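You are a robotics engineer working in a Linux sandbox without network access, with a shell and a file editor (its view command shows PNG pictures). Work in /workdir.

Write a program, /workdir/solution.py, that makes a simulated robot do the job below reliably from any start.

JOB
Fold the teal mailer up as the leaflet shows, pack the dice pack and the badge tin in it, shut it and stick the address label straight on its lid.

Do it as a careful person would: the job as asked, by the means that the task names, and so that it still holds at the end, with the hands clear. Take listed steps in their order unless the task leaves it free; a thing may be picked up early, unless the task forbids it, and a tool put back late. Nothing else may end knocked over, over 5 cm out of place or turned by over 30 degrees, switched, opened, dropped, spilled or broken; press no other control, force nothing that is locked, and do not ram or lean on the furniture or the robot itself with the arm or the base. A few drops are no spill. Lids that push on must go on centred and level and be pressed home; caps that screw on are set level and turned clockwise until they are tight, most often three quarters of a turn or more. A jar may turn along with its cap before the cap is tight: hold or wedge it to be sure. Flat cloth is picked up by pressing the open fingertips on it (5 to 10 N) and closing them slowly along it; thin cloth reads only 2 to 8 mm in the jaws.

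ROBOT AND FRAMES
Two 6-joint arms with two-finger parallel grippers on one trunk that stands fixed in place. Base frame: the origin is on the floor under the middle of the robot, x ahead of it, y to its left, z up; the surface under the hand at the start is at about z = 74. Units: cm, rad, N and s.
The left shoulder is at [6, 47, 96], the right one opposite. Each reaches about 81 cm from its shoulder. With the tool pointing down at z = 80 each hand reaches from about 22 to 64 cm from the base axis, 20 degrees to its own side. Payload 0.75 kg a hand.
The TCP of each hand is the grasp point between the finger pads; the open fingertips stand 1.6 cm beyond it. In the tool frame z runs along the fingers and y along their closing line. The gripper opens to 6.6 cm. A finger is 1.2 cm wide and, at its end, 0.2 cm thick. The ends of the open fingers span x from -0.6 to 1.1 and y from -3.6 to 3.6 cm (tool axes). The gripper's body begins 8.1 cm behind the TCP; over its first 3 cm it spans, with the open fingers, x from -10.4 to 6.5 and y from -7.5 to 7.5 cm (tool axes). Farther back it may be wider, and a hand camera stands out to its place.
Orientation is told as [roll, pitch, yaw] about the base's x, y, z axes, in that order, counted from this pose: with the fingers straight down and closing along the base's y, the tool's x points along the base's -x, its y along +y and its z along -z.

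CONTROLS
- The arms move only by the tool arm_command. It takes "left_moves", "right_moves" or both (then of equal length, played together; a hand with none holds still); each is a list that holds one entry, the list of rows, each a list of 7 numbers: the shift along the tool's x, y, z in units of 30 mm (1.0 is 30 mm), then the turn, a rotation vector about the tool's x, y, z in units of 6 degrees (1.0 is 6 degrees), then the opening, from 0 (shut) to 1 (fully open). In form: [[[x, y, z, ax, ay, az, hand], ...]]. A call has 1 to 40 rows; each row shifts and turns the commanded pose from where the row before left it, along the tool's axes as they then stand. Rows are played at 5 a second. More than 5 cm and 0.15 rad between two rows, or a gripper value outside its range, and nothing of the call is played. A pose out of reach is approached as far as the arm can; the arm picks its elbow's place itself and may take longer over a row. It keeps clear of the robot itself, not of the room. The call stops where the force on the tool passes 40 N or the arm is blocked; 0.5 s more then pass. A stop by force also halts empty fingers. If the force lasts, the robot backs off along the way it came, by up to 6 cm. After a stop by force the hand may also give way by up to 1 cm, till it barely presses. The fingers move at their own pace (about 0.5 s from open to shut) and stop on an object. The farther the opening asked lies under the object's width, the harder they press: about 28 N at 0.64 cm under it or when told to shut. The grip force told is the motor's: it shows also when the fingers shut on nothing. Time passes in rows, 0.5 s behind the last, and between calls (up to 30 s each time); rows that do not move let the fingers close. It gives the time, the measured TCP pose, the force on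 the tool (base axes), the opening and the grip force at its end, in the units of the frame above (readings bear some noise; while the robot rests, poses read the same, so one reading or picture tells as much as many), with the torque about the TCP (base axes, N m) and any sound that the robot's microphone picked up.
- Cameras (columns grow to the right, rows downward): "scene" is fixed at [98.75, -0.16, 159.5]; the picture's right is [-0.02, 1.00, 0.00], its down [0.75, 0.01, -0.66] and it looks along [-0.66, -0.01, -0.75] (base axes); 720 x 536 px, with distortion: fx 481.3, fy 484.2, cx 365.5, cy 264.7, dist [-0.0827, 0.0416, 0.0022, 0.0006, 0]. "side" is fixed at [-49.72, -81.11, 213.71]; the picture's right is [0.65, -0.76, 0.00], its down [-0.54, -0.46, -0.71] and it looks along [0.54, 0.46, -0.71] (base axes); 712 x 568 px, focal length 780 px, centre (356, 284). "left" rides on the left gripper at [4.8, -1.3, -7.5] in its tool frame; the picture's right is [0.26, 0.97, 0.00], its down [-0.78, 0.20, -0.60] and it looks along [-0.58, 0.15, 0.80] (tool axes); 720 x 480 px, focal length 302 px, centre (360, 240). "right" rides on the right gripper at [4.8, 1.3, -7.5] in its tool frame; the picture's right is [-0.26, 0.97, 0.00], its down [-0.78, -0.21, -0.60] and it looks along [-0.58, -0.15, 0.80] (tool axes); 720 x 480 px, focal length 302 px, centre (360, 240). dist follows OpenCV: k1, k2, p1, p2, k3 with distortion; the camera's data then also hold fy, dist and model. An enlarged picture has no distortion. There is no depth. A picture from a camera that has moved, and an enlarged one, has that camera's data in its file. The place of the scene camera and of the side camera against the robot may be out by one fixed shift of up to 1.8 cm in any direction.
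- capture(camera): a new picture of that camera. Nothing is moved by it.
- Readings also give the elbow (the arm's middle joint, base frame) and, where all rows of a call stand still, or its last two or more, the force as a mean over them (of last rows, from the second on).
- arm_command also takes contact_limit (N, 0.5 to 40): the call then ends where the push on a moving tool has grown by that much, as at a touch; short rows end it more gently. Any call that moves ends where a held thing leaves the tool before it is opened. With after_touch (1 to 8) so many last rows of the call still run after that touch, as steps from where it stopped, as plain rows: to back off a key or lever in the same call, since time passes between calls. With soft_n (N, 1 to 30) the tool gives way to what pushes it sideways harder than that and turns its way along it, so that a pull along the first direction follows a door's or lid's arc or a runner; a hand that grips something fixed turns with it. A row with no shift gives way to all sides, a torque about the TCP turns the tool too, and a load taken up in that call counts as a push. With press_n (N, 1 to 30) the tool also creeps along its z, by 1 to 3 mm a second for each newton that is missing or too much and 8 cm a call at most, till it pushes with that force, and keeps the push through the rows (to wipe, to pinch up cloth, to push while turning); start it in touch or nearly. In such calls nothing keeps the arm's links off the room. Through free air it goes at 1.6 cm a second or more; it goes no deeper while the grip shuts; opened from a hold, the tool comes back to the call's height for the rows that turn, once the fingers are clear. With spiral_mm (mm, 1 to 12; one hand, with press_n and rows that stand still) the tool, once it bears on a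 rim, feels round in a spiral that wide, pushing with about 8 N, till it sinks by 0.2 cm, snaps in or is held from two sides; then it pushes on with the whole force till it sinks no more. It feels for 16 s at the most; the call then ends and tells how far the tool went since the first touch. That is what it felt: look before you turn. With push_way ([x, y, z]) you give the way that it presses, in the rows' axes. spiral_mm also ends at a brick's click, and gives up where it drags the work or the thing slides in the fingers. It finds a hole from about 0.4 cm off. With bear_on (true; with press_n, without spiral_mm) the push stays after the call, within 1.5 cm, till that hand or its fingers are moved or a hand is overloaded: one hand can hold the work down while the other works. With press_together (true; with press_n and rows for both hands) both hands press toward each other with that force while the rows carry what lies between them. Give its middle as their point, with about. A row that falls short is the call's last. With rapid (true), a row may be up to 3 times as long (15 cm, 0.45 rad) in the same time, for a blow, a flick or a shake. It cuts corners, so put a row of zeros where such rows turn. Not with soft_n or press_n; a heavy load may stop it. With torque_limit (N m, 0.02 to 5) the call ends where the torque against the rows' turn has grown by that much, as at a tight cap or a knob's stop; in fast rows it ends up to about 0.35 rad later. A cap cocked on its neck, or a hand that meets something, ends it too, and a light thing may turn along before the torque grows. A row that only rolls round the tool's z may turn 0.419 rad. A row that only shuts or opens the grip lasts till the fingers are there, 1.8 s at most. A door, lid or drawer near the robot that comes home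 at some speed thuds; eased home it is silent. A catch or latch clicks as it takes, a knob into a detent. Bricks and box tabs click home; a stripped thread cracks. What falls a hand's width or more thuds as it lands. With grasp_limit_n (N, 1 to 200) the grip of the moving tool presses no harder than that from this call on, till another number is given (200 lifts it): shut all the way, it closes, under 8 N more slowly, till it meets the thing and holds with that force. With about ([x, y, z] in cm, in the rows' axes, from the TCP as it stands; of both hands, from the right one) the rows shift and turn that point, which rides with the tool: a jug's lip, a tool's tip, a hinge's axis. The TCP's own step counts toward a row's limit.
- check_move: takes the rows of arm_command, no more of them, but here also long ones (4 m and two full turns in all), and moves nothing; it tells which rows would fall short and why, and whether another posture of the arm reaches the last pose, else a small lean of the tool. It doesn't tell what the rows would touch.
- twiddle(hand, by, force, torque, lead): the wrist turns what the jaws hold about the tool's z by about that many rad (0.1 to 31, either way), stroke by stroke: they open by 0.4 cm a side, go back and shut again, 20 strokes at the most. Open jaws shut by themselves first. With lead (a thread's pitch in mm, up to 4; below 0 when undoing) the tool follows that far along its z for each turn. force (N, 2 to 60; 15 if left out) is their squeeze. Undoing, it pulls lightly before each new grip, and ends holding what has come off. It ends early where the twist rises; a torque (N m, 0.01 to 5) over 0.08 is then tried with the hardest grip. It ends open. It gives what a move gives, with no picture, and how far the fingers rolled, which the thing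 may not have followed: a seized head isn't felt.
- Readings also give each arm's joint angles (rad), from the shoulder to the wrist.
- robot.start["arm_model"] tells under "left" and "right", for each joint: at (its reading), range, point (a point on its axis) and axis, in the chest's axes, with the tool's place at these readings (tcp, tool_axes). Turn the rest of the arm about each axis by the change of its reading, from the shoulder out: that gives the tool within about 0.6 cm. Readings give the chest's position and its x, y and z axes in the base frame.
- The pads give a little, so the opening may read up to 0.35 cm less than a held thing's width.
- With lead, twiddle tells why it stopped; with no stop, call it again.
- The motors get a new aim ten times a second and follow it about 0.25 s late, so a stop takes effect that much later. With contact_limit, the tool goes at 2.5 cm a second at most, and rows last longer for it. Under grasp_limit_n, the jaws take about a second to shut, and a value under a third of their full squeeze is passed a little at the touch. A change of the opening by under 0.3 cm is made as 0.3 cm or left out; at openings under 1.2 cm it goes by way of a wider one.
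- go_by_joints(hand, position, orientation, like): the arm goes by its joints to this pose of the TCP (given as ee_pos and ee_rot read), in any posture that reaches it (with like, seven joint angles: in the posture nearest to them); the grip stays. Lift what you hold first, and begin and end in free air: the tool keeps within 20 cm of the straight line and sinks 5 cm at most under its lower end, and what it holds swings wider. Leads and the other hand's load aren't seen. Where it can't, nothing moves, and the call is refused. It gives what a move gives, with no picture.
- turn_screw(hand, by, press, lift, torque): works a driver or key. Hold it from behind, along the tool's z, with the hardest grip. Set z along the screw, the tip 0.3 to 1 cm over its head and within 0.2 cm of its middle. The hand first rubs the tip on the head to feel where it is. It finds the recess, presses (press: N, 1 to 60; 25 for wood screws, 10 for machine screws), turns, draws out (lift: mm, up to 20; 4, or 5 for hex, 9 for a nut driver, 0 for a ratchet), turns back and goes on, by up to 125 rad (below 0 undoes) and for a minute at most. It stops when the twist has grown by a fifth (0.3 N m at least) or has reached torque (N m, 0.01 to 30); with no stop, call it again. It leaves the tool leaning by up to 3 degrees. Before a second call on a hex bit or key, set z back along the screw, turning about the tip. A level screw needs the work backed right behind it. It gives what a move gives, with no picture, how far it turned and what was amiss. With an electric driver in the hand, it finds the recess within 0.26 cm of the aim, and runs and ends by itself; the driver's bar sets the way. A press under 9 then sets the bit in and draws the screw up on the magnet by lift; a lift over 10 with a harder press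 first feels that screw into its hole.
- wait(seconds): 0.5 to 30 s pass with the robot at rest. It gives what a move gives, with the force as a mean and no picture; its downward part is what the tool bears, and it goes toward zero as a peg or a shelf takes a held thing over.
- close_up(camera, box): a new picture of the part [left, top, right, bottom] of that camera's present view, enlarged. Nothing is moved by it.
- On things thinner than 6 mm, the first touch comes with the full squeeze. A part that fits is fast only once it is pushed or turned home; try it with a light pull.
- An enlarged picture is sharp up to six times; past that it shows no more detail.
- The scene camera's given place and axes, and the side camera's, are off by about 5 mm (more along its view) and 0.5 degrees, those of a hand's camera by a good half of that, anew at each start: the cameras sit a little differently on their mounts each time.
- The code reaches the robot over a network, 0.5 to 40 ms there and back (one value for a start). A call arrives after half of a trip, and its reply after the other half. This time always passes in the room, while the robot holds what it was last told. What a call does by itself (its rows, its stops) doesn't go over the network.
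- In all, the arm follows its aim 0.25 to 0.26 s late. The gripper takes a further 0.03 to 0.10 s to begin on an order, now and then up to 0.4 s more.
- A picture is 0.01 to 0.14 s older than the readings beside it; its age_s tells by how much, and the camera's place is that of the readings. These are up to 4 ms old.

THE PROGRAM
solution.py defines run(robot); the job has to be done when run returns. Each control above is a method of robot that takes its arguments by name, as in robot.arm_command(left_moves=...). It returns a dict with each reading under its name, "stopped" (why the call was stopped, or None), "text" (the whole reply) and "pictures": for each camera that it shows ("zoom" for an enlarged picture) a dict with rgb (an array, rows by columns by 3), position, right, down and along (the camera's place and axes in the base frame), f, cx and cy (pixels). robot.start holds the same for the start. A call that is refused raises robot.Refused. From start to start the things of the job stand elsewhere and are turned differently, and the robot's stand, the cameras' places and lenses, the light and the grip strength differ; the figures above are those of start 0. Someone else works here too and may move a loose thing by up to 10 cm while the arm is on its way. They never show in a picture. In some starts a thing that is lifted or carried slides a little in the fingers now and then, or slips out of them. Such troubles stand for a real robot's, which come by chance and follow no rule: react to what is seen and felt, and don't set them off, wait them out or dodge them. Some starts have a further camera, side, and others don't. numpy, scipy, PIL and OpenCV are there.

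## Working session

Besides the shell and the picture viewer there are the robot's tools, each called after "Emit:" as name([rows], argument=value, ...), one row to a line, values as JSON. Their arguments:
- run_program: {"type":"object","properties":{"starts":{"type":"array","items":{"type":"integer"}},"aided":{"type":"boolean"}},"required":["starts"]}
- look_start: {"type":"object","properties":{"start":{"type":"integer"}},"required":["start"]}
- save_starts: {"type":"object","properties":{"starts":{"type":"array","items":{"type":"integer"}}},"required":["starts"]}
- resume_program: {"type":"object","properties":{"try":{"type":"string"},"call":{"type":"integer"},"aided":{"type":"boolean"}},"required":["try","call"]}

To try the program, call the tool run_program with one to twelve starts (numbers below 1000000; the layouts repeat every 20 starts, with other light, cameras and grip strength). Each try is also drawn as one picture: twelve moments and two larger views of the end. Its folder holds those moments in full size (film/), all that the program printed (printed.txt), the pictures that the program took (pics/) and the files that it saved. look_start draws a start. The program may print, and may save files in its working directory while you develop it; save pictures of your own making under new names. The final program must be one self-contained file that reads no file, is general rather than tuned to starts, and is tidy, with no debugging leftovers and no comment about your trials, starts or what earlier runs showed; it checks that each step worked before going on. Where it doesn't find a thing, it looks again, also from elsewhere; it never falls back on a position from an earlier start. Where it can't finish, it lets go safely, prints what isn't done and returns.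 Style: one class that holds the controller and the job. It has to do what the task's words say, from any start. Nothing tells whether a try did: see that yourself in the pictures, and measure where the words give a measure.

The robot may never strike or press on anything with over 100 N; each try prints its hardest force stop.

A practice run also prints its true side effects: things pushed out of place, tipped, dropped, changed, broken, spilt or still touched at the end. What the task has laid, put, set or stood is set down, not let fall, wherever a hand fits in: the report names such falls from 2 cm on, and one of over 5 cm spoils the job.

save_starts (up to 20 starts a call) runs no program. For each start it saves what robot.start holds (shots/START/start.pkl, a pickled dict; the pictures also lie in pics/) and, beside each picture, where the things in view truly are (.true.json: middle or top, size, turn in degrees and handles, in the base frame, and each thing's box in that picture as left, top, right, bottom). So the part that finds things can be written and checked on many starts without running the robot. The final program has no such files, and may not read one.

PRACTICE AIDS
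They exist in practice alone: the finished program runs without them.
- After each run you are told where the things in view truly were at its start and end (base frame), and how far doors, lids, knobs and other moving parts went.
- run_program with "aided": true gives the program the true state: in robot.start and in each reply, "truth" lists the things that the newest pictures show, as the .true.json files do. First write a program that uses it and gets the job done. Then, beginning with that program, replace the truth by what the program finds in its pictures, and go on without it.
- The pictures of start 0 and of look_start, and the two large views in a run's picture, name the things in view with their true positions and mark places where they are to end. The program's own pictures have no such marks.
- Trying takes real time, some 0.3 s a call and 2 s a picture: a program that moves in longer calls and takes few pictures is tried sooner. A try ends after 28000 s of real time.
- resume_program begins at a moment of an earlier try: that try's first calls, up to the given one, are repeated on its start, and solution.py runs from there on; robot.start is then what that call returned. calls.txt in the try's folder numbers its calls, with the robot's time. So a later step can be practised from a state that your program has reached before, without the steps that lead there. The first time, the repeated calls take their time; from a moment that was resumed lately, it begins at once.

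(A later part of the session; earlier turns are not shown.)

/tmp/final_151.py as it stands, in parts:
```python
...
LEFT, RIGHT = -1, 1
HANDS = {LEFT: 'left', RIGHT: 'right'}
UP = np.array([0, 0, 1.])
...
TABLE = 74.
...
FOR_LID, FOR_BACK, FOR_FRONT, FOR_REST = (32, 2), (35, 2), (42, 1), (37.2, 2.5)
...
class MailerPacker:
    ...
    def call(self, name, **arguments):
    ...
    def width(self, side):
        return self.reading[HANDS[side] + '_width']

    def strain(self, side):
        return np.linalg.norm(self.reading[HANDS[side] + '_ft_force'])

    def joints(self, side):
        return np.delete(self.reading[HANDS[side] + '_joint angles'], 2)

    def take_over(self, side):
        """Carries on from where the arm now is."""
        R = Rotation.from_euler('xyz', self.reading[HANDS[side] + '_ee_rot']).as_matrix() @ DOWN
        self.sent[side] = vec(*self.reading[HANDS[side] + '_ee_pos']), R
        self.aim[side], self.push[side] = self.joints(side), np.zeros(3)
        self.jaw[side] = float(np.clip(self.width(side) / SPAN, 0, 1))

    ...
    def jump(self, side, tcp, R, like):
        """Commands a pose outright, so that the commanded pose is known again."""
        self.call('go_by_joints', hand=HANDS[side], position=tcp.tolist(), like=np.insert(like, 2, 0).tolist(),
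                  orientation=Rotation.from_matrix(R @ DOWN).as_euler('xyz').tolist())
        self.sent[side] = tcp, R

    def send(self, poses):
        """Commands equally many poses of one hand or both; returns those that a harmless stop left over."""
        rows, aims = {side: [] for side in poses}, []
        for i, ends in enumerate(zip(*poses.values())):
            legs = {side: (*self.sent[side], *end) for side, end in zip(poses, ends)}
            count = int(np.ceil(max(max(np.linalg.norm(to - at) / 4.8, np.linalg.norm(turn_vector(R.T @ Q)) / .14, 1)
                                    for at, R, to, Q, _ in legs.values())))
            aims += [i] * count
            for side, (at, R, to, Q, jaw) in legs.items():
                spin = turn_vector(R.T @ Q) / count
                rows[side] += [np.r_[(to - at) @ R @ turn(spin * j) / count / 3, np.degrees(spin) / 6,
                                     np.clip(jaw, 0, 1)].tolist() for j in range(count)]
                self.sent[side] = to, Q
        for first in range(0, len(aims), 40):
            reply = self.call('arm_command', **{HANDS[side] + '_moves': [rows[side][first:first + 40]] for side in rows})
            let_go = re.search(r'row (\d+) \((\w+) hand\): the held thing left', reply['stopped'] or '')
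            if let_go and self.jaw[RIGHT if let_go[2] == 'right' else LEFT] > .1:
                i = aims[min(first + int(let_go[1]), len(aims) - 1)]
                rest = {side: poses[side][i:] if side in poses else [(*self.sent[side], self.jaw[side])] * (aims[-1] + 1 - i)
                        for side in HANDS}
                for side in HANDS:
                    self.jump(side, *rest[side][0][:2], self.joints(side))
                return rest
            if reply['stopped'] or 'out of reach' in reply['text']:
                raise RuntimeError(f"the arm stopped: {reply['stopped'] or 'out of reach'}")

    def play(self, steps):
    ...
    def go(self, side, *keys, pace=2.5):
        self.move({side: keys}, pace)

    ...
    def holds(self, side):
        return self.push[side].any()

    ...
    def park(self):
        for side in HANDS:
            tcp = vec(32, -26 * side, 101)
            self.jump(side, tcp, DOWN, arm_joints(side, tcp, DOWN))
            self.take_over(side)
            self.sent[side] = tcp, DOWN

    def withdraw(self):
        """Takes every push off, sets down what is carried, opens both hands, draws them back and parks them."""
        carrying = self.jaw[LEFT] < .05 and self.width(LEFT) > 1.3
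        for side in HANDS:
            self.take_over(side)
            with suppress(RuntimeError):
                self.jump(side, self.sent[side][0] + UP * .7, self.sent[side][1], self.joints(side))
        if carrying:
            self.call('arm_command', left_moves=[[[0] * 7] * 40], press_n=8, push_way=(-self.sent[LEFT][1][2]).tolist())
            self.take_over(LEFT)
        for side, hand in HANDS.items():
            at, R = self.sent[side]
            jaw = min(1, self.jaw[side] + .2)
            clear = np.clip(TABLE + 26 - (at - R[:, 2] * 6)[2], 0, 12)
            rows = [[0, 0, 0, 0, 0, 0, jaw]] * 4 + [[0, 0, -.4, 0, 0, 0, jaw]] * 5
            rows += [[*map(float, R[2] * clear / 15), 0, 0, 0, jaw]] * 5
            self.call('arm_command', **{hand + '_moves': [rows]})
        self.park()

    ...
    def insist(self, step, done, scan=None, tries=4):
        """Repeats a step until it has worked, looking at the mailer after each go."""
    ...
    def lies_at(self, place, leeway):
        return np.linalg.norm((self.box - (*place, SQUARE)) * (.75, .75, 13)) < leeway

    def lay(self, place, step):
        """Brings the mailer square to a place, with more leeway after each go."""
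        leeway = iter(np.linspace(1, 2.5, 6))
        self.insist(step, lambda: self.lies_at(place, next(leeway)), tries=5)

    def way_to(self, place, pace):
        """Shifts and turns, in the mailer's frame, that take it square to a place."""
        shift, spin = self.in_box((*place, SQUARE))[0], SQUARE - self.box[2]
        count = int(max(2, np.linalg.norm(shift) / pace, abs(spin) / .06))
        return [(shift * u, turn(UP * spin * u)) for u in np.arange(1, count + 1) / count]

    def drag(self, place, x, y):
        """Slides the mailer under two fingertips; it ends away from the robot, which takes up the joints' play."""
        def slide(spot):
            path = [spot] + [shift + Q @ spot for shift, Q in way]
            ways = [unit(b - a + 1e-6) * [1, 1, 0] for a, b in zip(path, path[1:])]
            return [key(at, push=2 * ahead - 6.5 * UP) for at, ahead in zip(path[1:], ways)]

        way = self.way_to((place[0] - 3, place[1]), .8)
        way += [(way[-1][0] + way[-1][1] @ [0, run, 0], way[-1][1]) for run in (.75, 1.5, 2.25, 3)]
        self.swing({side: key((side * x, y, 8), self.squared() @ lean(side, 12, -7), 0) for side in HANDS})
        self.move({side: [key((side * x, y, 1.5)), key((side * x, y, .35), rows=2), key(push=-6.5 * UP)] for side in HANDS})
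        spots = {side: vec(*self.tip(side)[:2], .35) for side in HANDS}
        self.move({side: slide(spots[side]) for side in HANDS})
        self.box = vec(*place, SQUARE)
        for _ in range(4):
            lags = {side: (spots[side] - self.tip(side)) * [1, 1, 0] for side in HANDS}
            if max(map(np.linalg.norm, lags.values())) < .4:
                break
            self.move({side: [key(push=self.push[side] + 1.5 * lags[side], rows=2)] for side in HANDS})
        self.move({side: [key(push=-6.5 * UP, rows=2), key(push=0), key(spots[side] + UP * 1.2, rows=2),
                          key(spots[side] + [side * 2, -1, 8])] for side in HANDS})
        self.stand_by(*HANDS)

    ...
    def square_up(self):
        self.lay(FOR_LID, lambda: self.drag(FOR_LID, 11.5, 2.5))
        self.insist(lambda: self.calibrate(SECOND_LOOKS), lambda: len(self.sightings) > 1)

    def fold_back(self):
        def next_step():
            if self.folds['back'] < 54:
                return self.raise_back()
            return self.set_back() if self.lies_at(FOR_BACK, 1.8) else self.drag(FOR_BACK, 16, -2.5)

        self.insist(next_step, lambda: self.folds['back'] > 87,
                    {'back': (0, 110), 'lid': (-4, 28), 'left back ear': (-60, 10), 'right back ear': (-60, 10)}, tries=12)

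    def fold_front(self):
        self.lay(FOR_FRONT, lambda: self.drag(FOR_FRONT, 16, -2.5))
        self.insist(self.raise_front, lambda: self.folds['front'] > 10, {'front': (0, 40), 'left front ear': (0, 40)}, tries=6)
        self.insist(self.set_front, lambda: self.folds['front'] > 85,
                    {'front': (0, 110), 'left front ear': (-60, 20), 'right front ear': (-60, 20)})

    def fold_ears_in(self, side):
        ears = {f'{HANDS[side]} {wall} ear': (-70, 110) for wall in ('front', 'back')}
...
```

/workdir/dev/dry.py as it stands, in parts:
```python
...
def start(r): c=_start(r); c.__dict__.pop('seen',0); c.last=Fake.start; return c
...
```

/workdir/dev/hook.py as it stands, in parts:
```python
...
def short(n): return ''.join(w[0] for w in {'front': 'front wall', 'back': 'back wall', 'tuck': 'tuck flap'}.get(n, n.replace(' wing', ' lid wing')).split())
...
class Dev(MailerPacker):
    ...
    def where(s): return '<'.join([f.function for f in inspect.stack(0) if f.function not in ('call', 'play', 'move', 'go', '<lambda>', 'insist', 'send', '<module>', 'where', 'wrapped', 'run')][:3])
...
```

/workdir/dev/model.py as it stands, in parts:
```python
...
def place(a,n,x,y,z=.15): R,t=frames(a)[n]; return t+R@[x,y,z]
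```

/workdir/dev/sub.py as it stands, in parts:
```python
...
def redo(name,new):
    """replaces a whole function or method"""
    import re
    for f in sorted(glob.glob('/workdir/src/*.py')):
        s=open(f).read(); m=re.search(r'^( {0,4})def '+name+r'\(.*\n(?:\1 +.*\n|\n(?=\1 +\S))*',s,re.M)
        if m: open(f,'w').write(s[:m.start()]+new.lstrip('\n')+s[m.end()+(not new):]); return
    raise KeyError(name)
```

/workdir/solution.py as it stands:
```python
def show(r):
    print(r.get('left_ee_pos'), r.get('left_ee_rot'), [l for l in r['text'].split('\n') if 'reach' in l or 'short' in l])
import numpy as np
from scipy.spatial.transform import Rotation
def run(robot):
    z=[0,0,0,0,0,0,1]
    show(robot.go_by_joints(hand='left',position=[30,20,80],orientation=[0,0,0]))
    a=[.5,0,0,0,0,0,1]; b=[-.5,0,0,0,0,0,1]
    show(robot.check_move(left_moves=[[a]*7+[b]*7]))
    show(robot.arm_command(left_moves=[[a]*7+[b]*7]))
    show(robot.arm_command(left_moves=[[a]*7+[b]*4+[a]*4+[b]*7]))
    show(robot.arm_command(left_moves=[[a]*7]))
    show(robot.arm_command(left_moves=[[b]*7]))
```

```bash
cd /workdir && grep -n "self.lay(\|self.drag(\|self.withdraw()" src/*.py && python3 - <<'E'
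import sys; sys.path.insert(0,'dev'); from sub import *
sub("""            if reply['stopped'] or 'out of reach' in reply['text']:
                raise RuntimeError(f"the arm stopped: {reply['stopped'] or 'out of reach'}")
""","""            short = re.search(r'(\\w+) hand out of reach\\D*(\\d+)', reply['text'])
            if reply['stopped'] or short and (len(poses) > 1 or first + int(short[2]) < max(len(aims) - 2, 6)):
                raise RuntimeError(f"the arm stopped: {reply['stopped'] or 'out of reach'}")
            if short:
                (side, path), = poses.items()
                return self.jump(side, *path[max(aims[first + int(short[2]) - 1] - 1, 0)][:2], self.joints(side))
""")
sub('''        """Commands equally many poses of one hand or both; returns those that a harmless stop left over."""
''','''        """Commands equally many poses of one hand or both; returns those that a harmless stop left over.

        A way whose very end is out of reach is ended at the last pose that was reached.
        """
''')
redo('withdraw','''    def withdraw(self):
        """Sets down what is carried, opens the hands, draws them back and parks them; one that holds the work goes last."""
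        for side in sorted(HANDS, key=lambda side: self.holds(side) and self.strain(side) < 35):
            carrying = side == LEFT and self.jaw[side] < .05 and self.width(side) > 1.3
            self.take_over(side)
            with suppress(RuntimeError):
                self.jump(side, self.sent[side][0] + UP * .7, self.sent[side][1], self.joints(side))
            if carrying:
                self.call('arm_command', left_moves=[[[0] * 7] * 40], press_n=8, push_way=(-self.sent[side][1][2]).tolist())
                self.take_over(side)
            at, R = self.sent[side]
            jaw = min(1, self.jaw[side] + .2)
            clear = np.clip(TABLE + 26 - (at - R[:, 2] * 6)[2], 0, 12)
            rows = [[0, 0, 0, 0, 0, 0, jaw]] * 4 + [[0, 0, -.4, 0, 0, 0, jaw]] * 5
            rows += [[*map(float, R[2] * clear / 15), 0, 0, 0, jaw]] * 5
            self.call('arm_command', **{HANDS[side] + '_moves': [rows]})
        self.park()
''')
redo('lay','''    def lay(self, place):
        """Brings the mailer square to a place, with more leeway after each go."""
        leeway = iter((1, 1.1, 1.4, 1.8, 2.2, 2.5))
        self.insist(lambda: self.drag(place), lambda: self.lies_at(place, next(leeway)), tries=5)

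    def work_at(self, place, leeway, step):
        """Does a step, unless the mailer has first to be slid to the place for it."""
        return step() if self.lies_at(place, leeway) else self.drag(place)
''')
sub("    def drag(self, place, x, y):","    def drag(self, place):")
sub("""        way = self.way_to((place[0] - 3, place[1]), .8)
""","""        x, y = (11.5, 2.5) if place == FOR_LID else (16, -2.5)
        way = self.way_to((place[0] - 3, place[1]), .8)
""")
sub("self.lay(FOR_LID, lambda: self.drag(FOR_LID, 11.5, 2.5))","self.lay(FOR_LID)")
redo('fold_back','''    def fold_back(self):
        def next_step():
            if self.folds['back'] < 54:
                return self.work_at(FOR_BACK if self.folds['back'] > 28 else FOR_LID, 2.5, self.raise_back)
            return self.work_at(FOR_BACK, 1.8, self.set_back)

        self.insist(next_step, lambda: self.folds['back'] > 87,
                    {'back': (0, 110), 'lid': (-4, 28), 'left back ear': (-60, 10), 'right back ear': (-60, 10)}, tries=12)
''')
redo('fold_front','''    def fold_front(self):
        self.lay(FOR_FRONT)
        self.insist(lambda: self.work_at(FOR_FRONT, 3.5, self.raise_front), lambda: self.folds['front'] > 10,
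                    {'front': (0, 40), 'left front ear': (0, 40)}, tries=7)
        self.insist(lambda: self.work_at(FOR_FRONT, 3.5, self.set_front), lambda: self.folds['front'] > 85,
                    {'front': (0, 110), 'left front ear': (-60, 20), 'right front ear': (-60, 20)}, tries=5)
''')
E
dev/mk final; diff /tmp/final_151.py solution.py; sed -n 1140,1420p solution.py
```

```text
src/d_job.py:13:                self.withdraw()
src/d_job.py:626:            self.withdraw()
src/d_job.py:706:        self.lay(FOR_LID, lambda: self.drag(FOR_LID, 11.5, 2.5))
src/d_job.py:713:            return self.set_back() if self.lies_at(FOR_BACK, 1.8) else self.drag(FOR_BACK, 16, -2.5)
src/d_job.py:719:        self.lay(FOR_FRONT, lambda: self.drag(FOR_FRONT, 16, -2.5))
src/d_job.py:805:            self.withdraw()
517c517,520
<         """Commands equally many poses of one hand or both; returns those that a harmless stop left over."""
---
>         """Commands equally many poses of one hand or both; returns those that a harmless stop left over.
> 
>         A way whose very end is out of reach is ended at the last pose that was reached.
>         """
539c542,543
<             if reply['stopped'] or 'out of reach' in reply['text']:
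---
>             short = re.search(r'(\w+) hand out of reach\D*(\d+)', reply['text'])
>             if reply['stopped'] or short and (len(poses) > 1 or first + int(short[2]) < max(len(aims) - 2, 6)):
540a545,547
>             if short:
>                 (side, path), = poses.items()
>                 return self.jump(side, *path[max(aims[first + int(short[2]) - 1] - 1, 0)][:2], self.joints(side))
599,601c606,608
<         """Takes every push off, sets down what is carried, opens both hands, draws them back and parks them."""
<         carrying = self.jaw[LEFT] < .05 and self.width(LEFT) > 1.3
<         for side in HANDS:
---
>         """Sets down what is carried, opens the hands, draws them back and parks them; one that holds the work goes last."""
>         for side in sorted(HANDS, key=lambda side: self.holds(side) and self.strain(side) < 35):
>             carrying = side == LEFT and self.jaw[side] < .05 and self.width(side) > 1.3
605,608c612,614
<         if carrying:
<             self.call('arm_command', left_moves=[[[0] * 7] * 40], press_n=8, push_way=(-self.sent[LEFT][1][2]).tolist())
<             self.take_over(LEFT)
<         for side, hand in HANDS.items():
---
>             if carrying:
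>                 self.call('arm_command', left_moves=[[[0] * 7] * 40], press_n=8, push_way=(-self.sent[side][1][2]).tolist())
>                 self.take_over(side)
614c620
<             self.call('arm_command', **{hand + '_moves': [rows]})
---
>             self.call('arm_command', **{HANDS[side] + '_moves': [rows]})
916c922
<     def lay(self, place, step):
---
>     def lay(self, place):
918,919c924,929
<         leeway = iter(np.linspace(1, 2.5, 6))
<         self.insist(step, lambda: self.lies_at(place, next(leeway)), tries=5)
---
>         leeway = iter((1, 1.1, 1.4, 1.8, 2.2, 2.5))
>         self.insist(lambda: self.drag(place), lambda: self.lies_at(place, next(leeway)), tries=5)
> 
>     def work_at(self, place, leeway, step):
>         """Does a step, unless the mailer has first to be slid to the place for it."""
>         return step() if self.lies_at(place, leeway) else self.drag(place)
927c937
<     def drag(self, place, x, y):
---
>     def drag(self, place):
933a944
>         x, y = (11.5, 2.5) if place == FOR_LID else (16, -2.5)
1599c1610
<         self.lay(FOR_LID, lambda: self.drag(FOR_LID, 11.5, 2.5))
---
>         self.lay(FOR_LID)
1605,1606c1616,1617
<                 return self.raise_back()
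<             return self.set_back() if self.lies_at(FOR_BACK, 1.8) else self.drag(FOR_BACK, 16, -2.5)
---
>                 return self.work_at(FOR_BACK if self.folds['back'] > 28 else FOR_LID, 2.5, self.raise_back)
>             return self.work_at(FOR_BACK, 1.8, self.set_back)
1612,1615c1623,1627
<         self.lay(FOR_FRONT, lambda: self.drag(FOR_FRONT, 16, -2.5))
<         self.insist(self.raise_front, lambda: self.folds['front'] > 10, {'front': (0, 40), 'left front ear': (0, 40)}, tries=6)
<         self.insist(self.set_front, lambda: self.folds['front'] > 85,
<                     {'front': (0, 110), 'left front ear': (-60, 20), 'right front ear': (-60, 20)})
---
>         self.lay(FOR_FRONT)
>         self.insist(lambda: self.work_at(FOR_FRONT, 3.5, self.raise_front), lambda: self.folds['front'] > 10,
>                     {'front': (0, 40), 'left front ear': (0, 40)}, tries=7)
>         self.insist(lambda: self.work_at(FOR_FRONT, 3.5, self.set_front), lambda: self.folds['front'] > 85,
>                     {'front': (0, 110), 'left front ear': (-60, 20), 'right front ear': (-60, 20)}, tries=5)
        def ear(angle, off=.5, force=0):
            height = np.interp(angle, [90, 152], [1.9, 1.5])
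            at, Q = on_panel({**folds, name: angle}, name, side * 12.2, end * (5.25 + height), -off)
            return key(at, tilt(side, *[np.interp(angle, [-10, 40, 80, 140], row) for row in hand]), push=Q[:, 2] * force)

        start = ear(min(self.folds[name], 0))
        before = start['at'] + [0, end * 2.4, 0]
        self.swing({side: key((side * 19, before[1] * .6, 8), start['R'], 0)})
        self.go(side, key(before + [side * 3.5, 0, 4.5]), key(before + [side, 0, .5]), key(before), start,
                *[ear(angle, force=np.interp(angle, [0, 25], [0, .8])) for angle in np.linspace(0, 156, 14)])
        self.wait(3)
        self.go(side, *[ear(angle) for angle in np.linspace(156, 75, 5)[1:]], key(ear(75, 6)['at'] + UP * 3))
        self.folds[name] = 90

    def fold_ears(self, side):
        self.steady(side)
        for end, wall in ((-1, 'front'), (1, 'back')):
            if self.folds[f'{HANDS[side]} {wall} ear'] < 75:
                self.fold_ear(side, end)
        self.stand_by(side)

    def take_side(self, side, last):
        """Runs the open fingers along a side wall's faces and raises it to an angle."""
        angle = self.folds[HANDS[side] + ' outer wall']
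        if angle < 25:
            R = lean(side, 50)
            self.swing({side: key(beside(side, 24.5, 7), R, .9, finger=lower(R))})
            keys = [key(beside(side, 23.5, 1.5)), key(beside(side, 21, 1), rows=3),
                    key(beside(side, 19.5, 1.3), push=inward(side, .3, .3), rows=2),
                    key(beside(side, 17.3, 2.2), jaw=.7, push=inward(side, .6, .8), rows=3)]
        else:
            R = lean(side, min(50, 88 - angle))
            self.swing({side: key(on_side(side, angle, 15), R, .9)})
            keys = [key(on_side(side, angle, 7), rows=5), key(on_side(side, angle, 6.3), jaw=.4, finger=lower(lean(side, 50)))]
        for to, by, back, jaw in ((33, 50, 0, .4), (55, 32, 0, .3), (72, 15, 15, .3), (89, -3, 25, .3)):
            if angle < to <= last:
                push = inward(side, np.cos(np.radians(by)), np.sin(np.radians(by)))
                keys.append(key(on_side(side, to, 6.2), lean(side, by, back), jaw, 3, push))
        self.go(side, *keys)

    def pry_side(self, side, heel):
        """Prises a flat side wall up, once its edge is off the table: by heeling the mailer, or lifted and eased down."""
        self.steady(side)
        upright = self.goal(-side)[1]
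        self.go(-side, key(R=ry(-heel) @ upright, rows=2))
        if not heel:
            self.pry(side, 9.33, 0, 12.24, 2.5, (4, 8, 11, 9, 7, 5, 4, 3))
        self.pry(side, 9.33, 0, 12.24, 3, np.linspace(5.3, 48, 9))
        self.go(-side, key(R=upright, rows=2))
        self.stand_by(side)

    def raise_side(self, side):
        self.steady(side)
        if side == RIGHT and (self.folds['lid'] > 3 or self.folds['right outer wall'] > 25):
            self.straighten_lid()
        self.take_side(side, 89)
        self.wait(2)
        self.leave(side, key(on_side(side, 72, 6.5), lean(side, 15, 15)), key(on_side(side, 55, 7.5), lean(side, 32), .6),
                   key(on_side(side, 48, 15)))
        self.folds[HANDS[side] + ' outer wall'] = 50

    def crease_side(self, side):
        """Clamps the inner wall right above the wall's top strip and bends the strip's outer crease."""
        self.steady(side)
        self.take_side(side, 72)
        self.go(side, key(on_side(side, 78, 6.15), lean(side, 5, 22), .3, 3, 0),
                key(on_side(side, 80, 6.15), jaw=0, rows=4, finger=0), key(rows=3),
                *[key(on_side(side, angle, 6.15), lean(side, by, 23), rows=4) for angle, by in ((68, -10), (58, -25), (50, -40))])
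        self.wait(2)
        self.leave(side, key(R=lean(side, -12, 23)), key(jaw=.4, rows=3), key((side * 12.3, -3, 13), lean(side, 0, 22)))
        self.folds.update({HANDS[side] + ' outer wall': 50, HANDS[side] + ' wall top': 42})

    def roll_side(self, side):
        """One finger curls the inner wall down inside; a low squeeze and a push send its tabs into the slots."""
        bent = self.folds[HANDS[side] + ' wall top'] + self.folds[HANDS[side] + ' inner wall']
        curl = CURL_AGAIN if bent > 70 else CURL
        keys = [key(beside(side, x, z), lean(side, by, back), jaw, 3, inward(side, *push)) for x, z, by, back, jaw, *push in curl]
        self.steady(side)
        self.swing({side: key(keys[0]['at'] + UP * 4, keys[0]['R'], 1, finger=-lower(keys[0]['R']))})
        self.go(side, *keys, key(rows=2))
        for z in (1.3, 1, .9):
            if self.width(side) > 1.2:
                self.go(side, key(beside(side, 8.6, z), lean(side, 0, 26), .4, 3, 0, finger=0), key(rows=2),
                        key(beside(side, 9, z), jaw=0, rows=5), key(rows=5))
        closed = .5 < self.width(side) < 1.2
        if closed:
            self.go(side, key(beside(side, 9, 1.2), push=-8 * UP, rows=6), key(beside(side, 9, 1), push=-14 * UP, rows=6))
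            for _ in range(7):
                if not self.clicked:
                    self.go(side, key(push=self.push[side] - 2 * UP * (self.strain(side) < 29), rows=2), key(rows=6))
        self.go(side, key(self.tip(side), push=0, rows=3), key(jaw=.4, rows=3), key((side * 9, -4, 8.5)))
        if closed:
            self.go(side, key(beside(side, 8.8, 8.5), lean(side, 0, 22, 72), 0), key(beside(side, 8.8, 6.9), rows=3),
                    key(beside(side, 8.8, 6.35), rows=3), key(beside(side, 8.8, 6.2), push=-19 * UP, rows=12))
            self.wait(5)
            self.folds.update({f'{HANDS[side]} {name}': 90 for name in ('outer wall', 'wall top', 'inner wall')})
        self.leave(side, key((side * 9, -3, 10)))

    def pinch_tuck(self, side):
        """One hand takes the raised lid by its tuck flap."""
        at, R = tuck_grip(side, self.folds['lid'], self.folds['tuck'])
        before = at - R[:, 2] * 6
        self.swing({side: key(before + [side * 16, -7, 0], R, .8)})
        self.go(side, key(before + [side * 8, -2.4, .5]))
        self.pinch(side, at, R, .8, 6)

    def straighten_lid(self):
        """Pushes a lid back that leans forward, where its wing would be in the way of the rising side wall."""
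        at = on_panel({'back': 90, 'lid': -8}, 'tuck', 6, 23.3, .8)[0]
        self.swing({RIGHT: key(at + [6, -8, 0], tilt(RIGHT, 55, 18, 15), 0)})
        self.go(RIGHT, key(at + [0, -6, 0]), key(at, push=vec(0, 1.5, 0), rows=12), key(rows=8))
        self.leave(RIGHT, key(at + [0, -4, 0], rows=4), key(at + [6, -8, 0]))
        self.folds['lid'] = 0

    def reopen(self):
        """Takes a tuck flap that has missed its way in by its side edge and raises the lid again."""
        def tuck(lid):
            return flap_grip({**self.folds, 'lid': lid}, 'tuck', -6, 24.3, 0)

        at, R = tuck(self.folds['lid'])
        self.press_strip()
        self.swing({LEFT: key(at - R[:, 2] * 10, R, .5)})
        self.go(LEFT, key(at - R[:, 2] * 4), key(at, rows=4), key(jaw=0, rows=4), key(rows=2),
                *[key(*tuck(lid), rows=2) for lid in np.linspace(self.folds['lid'], -8, 10)])
        self.wait(3)
        at, R = tuck(0)
        self.leave(LEFT, key(at, R), key(jaw=.6, rows=3), key(at - R[:, 2] * 8))
        self.release_strip()
        self.stand_by(RIGHT)
        self.folds['lid'] = 12

    def fold_wing(self, side):
        name = HANDS[side] + ' wing'

        def wing(angle, off=.5, r=3.5, force=0):
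            at, Q = on_panel({'back': 89, name: angle}, name, side * (8.22 + r), 16.6, -off)
            return key(at, tilt(side, 55, np.interp(angle, [60, 160], [10, 30]), 15), push=Q[:, 2] * force)

        self.pinch_tuck(-side)
        self.swing({side: key((side * 19, 3, 13), tilt(side, 55, 10, 15), 0)})
        self.go(side, wing(-20, 2, 7), wing(-10, 1.3),
                *[wing(angle, force=np.interp(angle, [0, 20], [0, 1.6])) for angle in np.linspace(0, 168, 18)])
        self.wait(4)
        self.leave(side, *[wing(angle) for angle in np.linspace(168, 80, 5)[1:]], key(wing(80, 7)['at'] + UP * 2))
        self.unpinch(-side, key((-side * 17, -2, 23)))
        self.folds[name] = 99

    def press_strip(self):
        """The right hand holds the mailer down, clear of the wing, with a finger laid across its wall: a tip would dig in."""
        R = tilt(RIGHT, 72, 12)
        self.swing({RIGHT: key((15, -5.2, 12), R, 0)})
        self.go(RIGHT, key((8.4, -4.5, 8), finger=lower(R)), key((7.95, -4.5, 7), rows=2), key((7.95, -4.5, 6.35), rows=3),
                key(push=-6 * UP, rows=4))

    def release_strip(self):
        self.go(RIGHT, key(push=0, rows=2), key((8.6, -4.7, 7), rows=3), key((13, -5.5, 9)))

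    def crease_tuck(self):
        """Bends the tuck flap square; it springs half way back."""
        self.press_strip()
        self.pinch_tuck(LEFT)
        self.go(LEFT, *[key(*tuck_grip(LEFT, *folds))
                        for folds in np.linspace((self.folds['lid'], self.folds['tuck']), (-8, 88), 12)])
        self.wait(5)
        self.go(LEFT, key(*tuck_grip(LEFT, -6, 70), push=0), key(*tuck_grip(LEFT, -4, 50)))
        self.unpinch(LEFT, key((-16, -4, 22)))
        self.release_strip()
        self.stand_by(RIGHT)
        self.folds.update({'lid': 1, 'tuck': 45})

    def sight_tuck(self):
        """Refines the model on a close picture of the tuck flap, whose edge leaves a fingertip little room."""
        box, folds, found = self.fit_card([self.look(LEFT)], self.box, self.folds, ['lid', 'tuck'], (1.2, .8, .5, .3, .2))
        if found.sum() > 40 and found.mean() > .8:
            self.box, self.folds = box, folds

    def curl_tuck(self, lever):
        """A fingertip set on the tuck flap, lever cm from its crease, curls it in; tells whether it did."""
        def plan():
            lid = self.folds['lid'] + self.folds['back'] - 90
            states = np.linspace((lid + 1, min(self.folds['tuck'], 55), lever), (lid + 9, 112, 3), 4)
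            return lid, [lid_faces(*state)[1] for state in states]

        lid, arc = plan()
        above = arc[0] + [0, .3, 4]
        self.swing({LEFT: key(above + [-12, -7, 1], lid_hand(45), 1)})
        self.go(LEFT, key(above + [0, -5, 1]), key(above, lid_hand(lid + 4), finger=NEAR), key(rows=2))
        self.sight_tuck()
        lid, arc = plan()
        self.go(LEFT, key(arc[0] + [0, .3, 3], rows=2),
                *[key(at, lid_hand(lid - less), jaw, 4, -force * UP) for at, less, jaw, force in
                  zip(arc, (0, 3, 8, 12), (1, 1, .95, .75), (0, 2, 3, 3))], key(rows=2))
        if self.scan_folds([self.look(LEFT)], {'tuck': (24, 116), 'lid': (-8, 28)})['tuck'] > 75:
            return True
        self.leave(LEFT, key(jaw=1, rows=2), key(above + [0, -1.5, 0]), key(above + [-12, -7, 1], lid_hand(45)))
        return False

    def shut_lid(self, lever):
        """Two fingertips astride the curled tuck's crease lead it behind the front wall and press the lid home."""
        def astride(lid, tuck, r):
            on_lid, on_tuck = lid_faces(lid, tuck, r)
            span = on_lid - on_tuck
            R = lid_hand(np.degrees(np.arctan2(span[2], span[1])))
            return key((on_lid + on_tuck) / 2, R, np.linalg.norm(span) / SPAN, 3, 3 * R[:, 2], finger=0)

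        def shove(lid, back, force):
            return key(lid_faces(lid, 90, 2.6)[0], lid_hand(back), None, 6, -force * UP, -NEAR)

        self.press_strip()
        if not self.curl_tuck(lever):
            self.release_strip()
            return self.stand_by(RIGHT)
        first = self.folds['lid'] + self.folds['back'] - 90
        self.go(LEFT, *[astride(lid, 128, 3.2) for lid in np.linspace(first + 14, 62, 9)], astride(67, 122, 2.9), key(rows=2))
        self.go(LEFT, shove(73, 25, 1), shove(77, 16, 1))
        self.release_strip()
        self.go(LEFT, shove(85, 0, 2), shove(90, -8, 3), shove(92, -10, 6))
        self.wait(6)
        self.stand_by(RIGHT)
        self.leave(LEFT, key(lid_faces(88, 90, 2.6)[0]), key((-4, -4, 14)))
        self.folds.update({'lid': 90, 'tuck': 90})

    def press_lid(self):
        """Presses a lid home whose tuck flap is in already."""
        self.swing({LEFT: key((-6, -3, 15), lean(LEFT, 12), .8)})
        self.go(LEFT, key((0, -2.5, 10)), key((0, -2.5, 6), push=-7 * UP, rows=14))
        self.wait(4)
        self.leave(LEFT, key((0, -2.5, 7), rows=2), key((-4, -4, 14)))
        self.folds.update({'lid': 90, 'tuck': 90})

    # The loose things

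    def look_over(self, side, spot, height, floor=0):
        """A view of a spot on the table from above."""
        heading = np.arctan2(spot[1] - SHOULDERS[side][1], spot[0] - SHOULDERS[side][0])
        at, Q = self.in_box((*spot[:2], heading))
        self.swing({side: key(at + Q @ vec(-height * .4, 0, floor + height), Q @ ry(-10) @ DOWN, 1)})
        return self.look(side)

    def seek(self, side, name):
        """Looks for a thing where it was last seen, then from one spot after another, and closes in on it."""
        floor = FEEDER_TOP if name == LABEL else 0
        spots = [(self.places[name], 13)] if name in self.places else []
        for spot, height in spots + [(spot, 22) for spot in SEARCH[side]]:
            for _ in range(4):
                try:
                    view = self.look_over(side, spot, height, floor)
                except RuntimeError:
                    break
                fits = {stance: self.find_thing(view, stance, floor) for stance in SHAPES if stance.startswith(name)}
                stance = max(fits, key=lambda stance: fits[stance][0] + .1 * (stance == name))
                met, place = fits[stance]
                if met < .35:
                    break
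                if met > .65 and height < 20 and np.linalg.norm(place[:2] - spot[:2]) < 4:
                    if stance == name:
                        self.places[name] = place
                        return place
                    self.lay_flat(stance, place)
                spot, height = place, 13
        raise RuntimeError(f'the {name} is not to be seen')

    def lay_flat(self, stance, place):
        """Takes a dice pack that has come to stand on edge, tips it well past its balance and lets go."""
        at, Q = self.in_box(place)
        middle = at + UP * SHAPES[stance][:, 2].max() / 2
        tips = [[(middle + R[:, 2] * .8, R) for R in (about @ lean(LEFT, aside, 0, 180) @ ry(back + half) for half in (-by, by))]
                for aside in (0, 15, -15) for back in (0, 15, -15) for about in (Q, Q @ rz(180)) for by in (25, -25)]
        (grip, R), (over, tipped) = max(tips, key=lambda poses: min(.2, self.room(LEFT, poses)))
        self.swing({LEFT: key(grip - R[:, 2] * 7 + UP * 4, R, 1)})
        self.go(LEFT, key(grip - R[:, 2] * 7), key(grip, rows=8), key(jaw=0, rows=4), key(rows=2), key(grip + UP * .7, rows=2),
                key(over + UP * .7, tipped), key(over + UP * .2, rows=2))
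        self.go(LEFT, key(jaw=1, rows=6), key(over - tipped[:, 2] * 7 + UP * 2))

    def room(self, side, poses):
        """How much room the joints, and the hand before the robot's own platform, have in (tip, tool axes) poses."""
        least = .6
        for at, wanted in poses:
            try:
                q = self.solve(side, at - wanted @ TIP, wanted)
            except RuntimeError:
```

```bash
cd /workdir && cat > dev/xshort.py <<'E'
FOR_LID=(30.3,2)
_wait=Dev.wait; _n=[0]
def _w(s,t):
    if 'raise_back' in s.where() and s.robot.start['truth'][0]['centre'][0]>30 and not _n[0]:
        _n[0]=1; raise RuntimeError('injected')
    _wait(s,t)
Dev.wait=_w
E
X=xshort dev/mk 0 4
```

```text
(no output)
```

Emit:
run_program(starts=[243,240], aided=true)

```text
start 243: the program ran to its end; ended at 401 s after 161 calls; force stops 0; side effects: none; picture: runs/158_start243/film.png
truly, at the start (base frame, cm): teal mailer middle [28.5, 1.1, 74.1], turned -72.0 degrees; dice pack middle [57.3, 46.5, 74.9], turned -69.0 degrees; teal mailer inside top [28.9, 1.2, 74.3], turned -72.0 degrees; badge tin middle [42.8, 43.5, 74.8], turned -7.0 degrees; address label middle [38.6, -39.0, 81.5], turned -59.0 degrees; teal mailer left lid wing middle [41.0, 16.1, 74.1], turned to 0.0 degrees (shut 90.0, open 0.0); teal mailer right outer wall middle [32.4, -10.6, 74.1], turned to -0.0 degrees (shut 90.0, open 0.0); teal mailer left back ear middle [32.8, 14.5, 74.1], turned to 0.0 degrees (shut 90.0, open 0.0); teal mailer right back ear middle [39.9, -7.1, 74.1], turned to 0.0 degrees (shut 90.0, open 0.0); teal mailer right wall top middle [33.4, -13.7, 74.1], turned to 0.0 degrees (shut 90.0, open 0.0); teal mailer back wall middle [36.5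, 3.7, 74.1], turned to -0.0 degrees (shut 90.0, open 0.0); teal mailer right inner wall middle [34.4, -16.8, 74.1], turned to 0.0 degrees (shut 90.0, open 0.0); teal mailer right front ear middle [24.3, -12.3, 74.1], turned to -0.0 degrees (shut 90.0, open 0.0); teal mailer left inner wall middle [22.6, 19.0, 74.1], turned to 0.0 degrees (shut 90.0, open 0.0); teal mailer right lid wing middle [47.5, -3.5, 74.1], turned to 0.0 degrees (shut 90.0, open 0.0); teal mailer left wall top middle [23.6, 15.9, 74.1], turned to 0.0 degrees (shut 90.0, open 0.0)
truly, at the end (base frame, cm): teal mailer middle [41.6, 1.5, 74.1], turned -90.0 degrees; dice pack middle [57.3, 46.5, 74.9], turned -69.0 degrees; teal mailer inside top [42.0, 1.5, 74.3], turned -90.0 degrees; badge tin middle [42.8, 43.5, 74.8], turned -7.0 degrees; address label middle [38.6, -39.0, 81.5], turned -59.0 degrees; teal mailer left lid wing middle [47.0, 11.8, 85.3], turned to 2.5 degrees (shut 90.0, open 0.0); teal mailer left front ear middle [35.2, 12.5, 77.0], turned to -30.4 degrees (shut 90.0, open 0.0); label feeder middle [42.8, -36.5, 77.7], turned -59.0 degrees; teal mailer right lid wing middle [47.1, -8.9, 85.3], turned to 0.3 degrees (shut 90.0, open 0.0); teal mailer left inner wall middle [41.6, 20.3, 74.3], turned to 1.3 degrees (shut 90.0, open 0.0); teal mailer right front ear middle [35.2, -9.6, 77.0], turned to -30.5 degrees (shut 90.0, open 0.0); teal mailer right inner wall middle [41.6, -17.4, 74.2], turned to 0.3 degrees (shut 90.0, open 0.0); teal mailer left wall top middle [41.6, 17.0, 74.2], turned to 1.2 degrees (shut 90.0, open 0.0); teal mailer tuck flap middle [47.2, 1.5, 93.1], turned to 0.1 degrees (shut 90.0, open 0.0); teal mailer right wall top middle [41.6, -14.1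, 74.2], turned to 1.3 degrees (shut 90.0, open 0.0); teal mailer left outer wall middle [41.6, 13.8, 74.2], turned to 0.0 degrees (shut 90.0, open 0.0)
truly, parts that move: teal mailer left lid wing turns from 90 (shut) to 0 (open) degrees: 0 at the start, -4.5 to 39.5 on the way, 2.5 at the end; teal mailer right outer wall turns from 90 (shut) to 0 (open) degrees: -0 at the start, -3.6 to 0.4 on the way, -0 at the end; teal mailer left back ear turns from 90 (shut) to 0 (open) degrees: 0 at the start, -77 to 0.1 on the way, -38.7 at the end; teal mailer right back ear turns from 90 (shut) to 0 (open) degrees: 0 at the start, -77 to 0.2 on the way, -38.6 at the end; teal mailer right wall top turns from 90 (shut) to 0 (open) degrees: 0 at the start, -0.7 to 1.6 on the way, 1.3 at the end; teal mailer back wall turns from 90 (shut) to 0 (open) degrees: -0 at the start, -0.1 to 162.2 on the way, 89.6 at the end; teal mailer right inner wall turns from 90 (shut) to 0 (open) degrees: 0 at the start, 0 to 2.6 on the way, 0.3 at the end; teal mailer right front ear turns from 90 (shut) to 0 (open) degrees: -0 at the start, -65.1 to 0.1 on the way, -30.5 at the end

start 240: the program ran to its end; ended at 447 s after 169 calls; force stops 0; side effects: none; picture: runs/158_start240/film.png
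truly, at the start (base frame, cm): teal mailer middle [31.5, -7.6, 74.1], turned -61.0 degrees; dice pack middle [35.1, 44.7, 74.9], turned 44.0 degrees; teal mailer inside top [31.9, -7.5, 74.3], turned -61.0 degrees; badge tin middle [57.7, 34.7, 74.8], turned 121.0 degrees; address label middle [46.2, -41.4, 81.5], turned -126.0 degrees; teal mailer right outer wall middle [37.5, -18.4, 74.1], turned to -0.0 degrees (shut 90.0, open 0.0); teal mailer front wall middle [24.2, -11.7, 74.1], turned to 0.0 degrees (shut 90.0, open 0.0); teal mailer back wall middle [38.8, -3.6, 74.1], turned to -0.0 degrees (shut 90.0, open 0.0); teal mailer right front ear middle [29.8, -21.6, 74.1], turned to -0.0 degrees (shut 90.0, open 0.0); teal mailer right back ear middle [44.2, -13.6, 74.1], turned to 0.0 degrees (shut 90.0, open 0.0); teal mailer right wall top middle [39.1, -21.3, 74.1], turned to 0.0 degrees (shut 90.0, open 0.0); teal mailer right inner wall middle [40.6, -24.1, 74.1], turned to 0.0 degrees (shut 90.0, open 0.0); teal mailer left outer wall middle [25.6, 3.1, 74.1], turned to -0.0 degrees (shut 90.0, open 0.0); teal mailer lid middle [46.0, 0.4, 74.1], turned to -0.0 degrees (shut 90.0, open 0.0); teal mailer right lid wing middle [51.0, -8.7, 74.1], turned to 0.0 degrees (shut 90.0, open 0.0); teal mailer left front ear middle [18.8, -1.7, 74.1], turned to -0.0 degrees (shut 90.0, open 0.0)
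truly, at the end (base frame, cm): teal mailer middle [41.7, 1.6, 74.2], turned -90.0 degrees; dice pack middle [35.1, 44.7, 74.9], turned 44.0 degrees; teal mailer inside top [42.1, 1.6, 74.3], turned -90.0 degrees; badge tin middle [57.7, 34.7, 74.8], turned 121.0 degrees; address label middle [46.2, -41.4, 81.5], turned -126.0 degrees; teal mailer left lid wing middle [46.9, 11.9, 85.3], turned to 1.9 degrees (shut 90.0, open 0.0); teal mailer left front ear middle [35.2, 12.6, 77.0], turned to -29.8 degrees (shut 90.0, open 0.0); teal mailer right lid wing middle [47.0, -8.8, 85.3], turned to 0.3 degrees (shut 90.0, open 0.0); teal mailer left inner wall middle [41.6, 20.4, 74.3], turned to 1.3 degrees (shut 90.0, open 0.0); teal mailer right front ear middle [35.3, -9.5, 77.0], turned to -29.8 degrees (shut 90.0, open 0.0); teal mailer left wall top middle [41.7, 17.2, 74.2], turned to 1.2 degrees (shut 90.0, open 0.0); teal mailer right inner wall middle [41.8, -17.2, 74.2], turned to 0.3 degrees (shut 90.0, open 0.0); teal mailer tuck flap middle [46.7, 1.6, 93.1], turned to 0.1 degrees (shut 90.0, open 0.0); teal mailer left outer wall middle [41.7, 13.9, 74.2], turned to 0.0 degrees (shut 90.0, open 0.0); teal mailer right wall top middle [41.8, -14.0, 74.2], turned to 1.3 degrees (shut 90.0, open 0.0); teal mailer left back ear middle [48.6, 12.5, 76.9], turned to -37.9 degrees (shut 90.0, open 0.0)
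truly, parts that move: teal mailer right outer wall turns from 90 (shut) to 0 (open) degrees: -0 at the start, -2.2 to 0.1 on the way, -0 at the end; teal mailer front wall turns from 90 (shut) to 0 (open) degrees: 0 at the start, 0 to 158.6 on the way, 91.8 at the end; teal mailer back wall turns from 90 (shut) to 0 (open) degrees: -0 at the start, -0.1 to 162.2 on the way, 89.4 at the end; teal mailer right front ear turns from 90 (shut) to 0 (open) degrees: -0 at the start, -64 to 0.2 on the way, -29.8 at the end; teal mailer right back ear turns from 90 (shut) to 0 (open) degrees: 0 at the start, -76.7 to 0.2 on the way, -37.9 at the end; teal mailer right wall top turns from 90 (shut) to 0 (open) degrees: 0 at the start, -0.7 to 1.6 on the way, 1.3 at the end; teal mailer right inner wall turns from 90 (shut) to 0 (open) degrees: 0 at the start, 0 to 1.7 on the way, 0.3 at the end; teal mailer left outer wall turns from 90 (shut) to 0 (open) degrees: -0 at the start, -0 to 0.7 on the way, 0 at the end
```

```bash
cd /workdir && for d in runs/158*; do echo $d; sed -n '/== 2/,$p' $d/log.txt | grep -v "^left\|^right\|^chest" | cut -c1-220; done
```

```text
runs/158_start240
== 2 laying the mailer square @31 t=54 cpu=11
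38 drag [0.1 -0.1 0.2] 497 95 3 |
45 drag [0.2 -0.1 -0.3] 491 95 4 |
58 cal agree 0.90 edges [235 199 125 115 166 170 125 133] box [30.6 2.1 -88.5] gauge [0.0 -0.2 -0.5]
61 calibrate [0.0 -0.1 -0.1] 497 98 3 |
== 3 folding the back wall @61 t=121 cpu=26
PRINT Trying again: injected
79 REACH withdraw<withdraw<fold_back clock: 185.2
88 fold_back [0.0 0 -0.2] 348 90 2 | bw 55/52 l 1/4 lbe -3/0 llw 0/20 rbe -1/0
95 drag [0.1 -0.1 0.1] 353 88 2 | bw 50/52 l 1/4 lbe -2/0 rbe -1/0
112 raise_back [0.0 0 0] 375 95 2 | bw 65/55 l 3/2 lbe -2/0 llw 0/2 rbe -1/0
126 set_back [0.0 0 0.3] 478 95 4 | bw 94/96 l 7/5 lbe -44/-38 rbe -43/-38
== 4 folding the front wall @126 t=313 cpu=44
133 drag [0.1 -0.1 -0.4] 449 96 1 | bw 87/96
149 raise_front [0.0 -0.2 -0.3] 413 95 3 | fw 17/17 bw 89/90 lfe 19/19
163 set_front [0.0 -0.1 0.3] 553 99 5 | fw 91/92 lfe -27/-30 rfe -28/-30
PRINT The mailer is folded packed shut and labelled.
END 169 t 447.1
runs/158_start243
== 2 laying the mailer square @31 t=55 cpu=11
42 drag [0.0 0.1 0.2] 487 96 1 |
53 drag [0.1 0.1 -0.7] 484 95 2 |
66 cal agree 0.90 edges [229 193 123 112 167 167 137 127] box [31.1 1.7 -87.5] gauge [0.3 -0.1 -0.5]
69 calibrate [0 0.1 0] 470 95 3 |
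== 3 folding the back wall @69 t=127 cpu=25
85 REACH raise_back<work_at<next_step clock: 187.5
94 raise_back [-0.1 0.0 0.6] 348 94 2 | bw 64/48 l -0/1 lbe -2/0 rbe -3/0
101 drag [0 0 0.6] 361 93 2 | bw 61/48 l -3/1 lbe -2/0 rbe -1/0
115 set_back [0.0 0.0 0.0] 427 96 3 | bw 95/96 l 2/2 lbe -41/-77 rbe -43/-39
== 4 folding the front wall @115 t=263 cpu=38
122 drag [-0.1 0.0 0.9] 406 95 4 | bw 88/96 lbe -42/-39
138 raise_front [0 0.1 0.9] 381 95 5 | fw 17/17 bw 89/90 lfe 23/20
155 set_front [0.0 0 0.5] 532 99 7 | fw 93/93 lfe -28/-30 rfe -30/-30
PRINT The mailer is folded packed shut and labelled.
END 161 t 401.5
```

```bash
cd /workdir && cat dev/inside.py | head -30; python3 dev/inside.py 151; dev/mk final; cp solution.py /tmp/final_159.py; rm -rf /tmp/src_159; cp -r src /tmp/src_159
```

```text
import sys,glob,os,cv2,numpy as np
ims=[]
for d in sorted(glob.glob(f'/workdir/runs/{sys.argv[1]}_*')):
    P=sorted((int(os.path.basename(f)[:3]),os.path.basename(f)[4:-4],f) for f in glob.glob(d+'/pics/*.png') if not os.path.basename(f).startswith('000'))
    S={(n,c) for n,c,_ in P}
    ronly=[n for n,c,_ in P if c=='right' and (n-1,'left') not in S]
    lonly=[(n,f) for n,c,f in P if c=='left' and (n+1,'right') not in S and n<ronly[0]]
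    last=[f for n,c,f in P if c=='left'][-1]
    for f in (lonly[-1][1],last):
        im=cv2.resize(cv2.imread(f),(330,220),interpolation=cv2.INTER_AREA); cv2.putText(im,d[-3:]+' '+os.path.basename(f)[:3],(3,14),0,.5,(0,0,255),1); ims.append(im)
while len(ims)%4: ims.append(ims[0]*0)
cv2.imwrite('/workdir/v/a.png',np.vstack([np.hstack(ims[i:i+4]) for i in range(0,len(ims),4)]))Traceback (most recent call last):
  File "/workdir/dev/inside.py", line 7, in <module>
    lonly=[(n,f) for n,c,f in P if c=='left' and (n+1,'right') not in S and n<ronly[0]]
                                                                              ~~~~~^^^
IndexError: list index out of range
```

View /workdir/v/a.png

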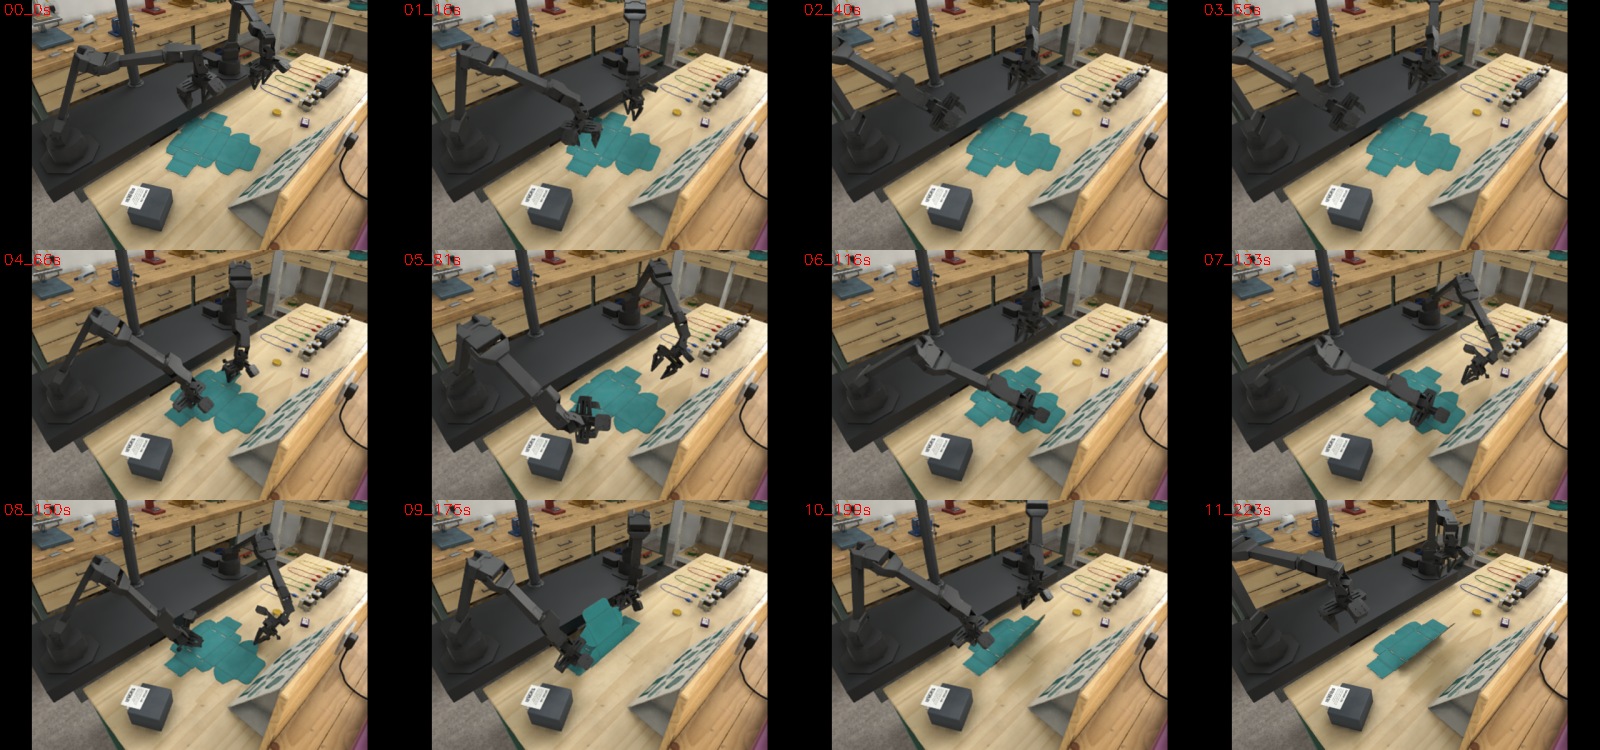

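```bash
cd /workdir && cat > dev/inside.py <<'E'
import sys,glob,os,cv2,numpy as np
ims=[]
for d in sorted(glob.glob(f'/workdir/runs/{sys.argv[1]}_*')):
    C=[l.split() for l in open(d+'/calls.txt')]
    P=sorted((int(os.path.basename(f)[:3]),os.path.basename(f)[4:-4],f) for f in glob.glob(d+'/pics/*.png') if not os.path.basename(f).startswith('000'))
    S={(n,c) for n,c,_ in P}
    ronly=[n for n,c,_ in P if c=='right' and (n-1,'left') not in S]
    if not ronly: print(d,'no label stage'); continue
    lonly=[(n,f) for n,c,f in P if c=='left' and (n+1,'right') not in S and n<ronly[0]]
    pairs=[n for n,c,_ in P if c=='left' and (n+1,'right') in S]
    # the tuck close-ups come after at least three pair surveys that follow the last look inside
    k=max(i for i in range(len(lonly)-1) if sum(lonly[i][0]<p<lonly[i+1][0] for p in pairs)>=4)
    print(d[-3:],'tuck pics',len(lonly)-1-k,'surveys',len(pairs),end=' | ')
    last=[f for n,c,f in P if c=='left'][-1]
    for f in (lonly[k][1],last):
        im=cv2.resize(cv2.imread(f),(330,220),interpolation=cv2.INTER_AREA); cv2.putText(im,d[-3:]+' '+os.path.basename(f)[:3],(3,14),0,.5,(0,0,255),1); ims.append(im)
while len(ims)%4: ims.append(ims[0]*0)
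cv2.imwrite('/workdir/v/a.png',np.vstack([np.hstack(ims[i:i+4]) for i in range(0,len(ims),4)]))
E
python3 dev/inside.py 151
```

```text
232 tuck pics 2 surveys 40 | 233 tuck pics 2 surveys 41 | 234 tuck pics 2 surveys 41 | 235 tuck pics 2 surveys 41 | 236 tuck pics 2 surveys 40 | 237 tuck pics 2 surveys 40 | 238 tuck pics 2 surveys 41 | 239 tuck pics 2 surveys 40 | 240 tuck pics 2 surveys 41 | 241 tuck pics 2 surveys 44 | 242 tuck pics 2 surveys 41 | /workdir/runs/151_start243 no label stage
```

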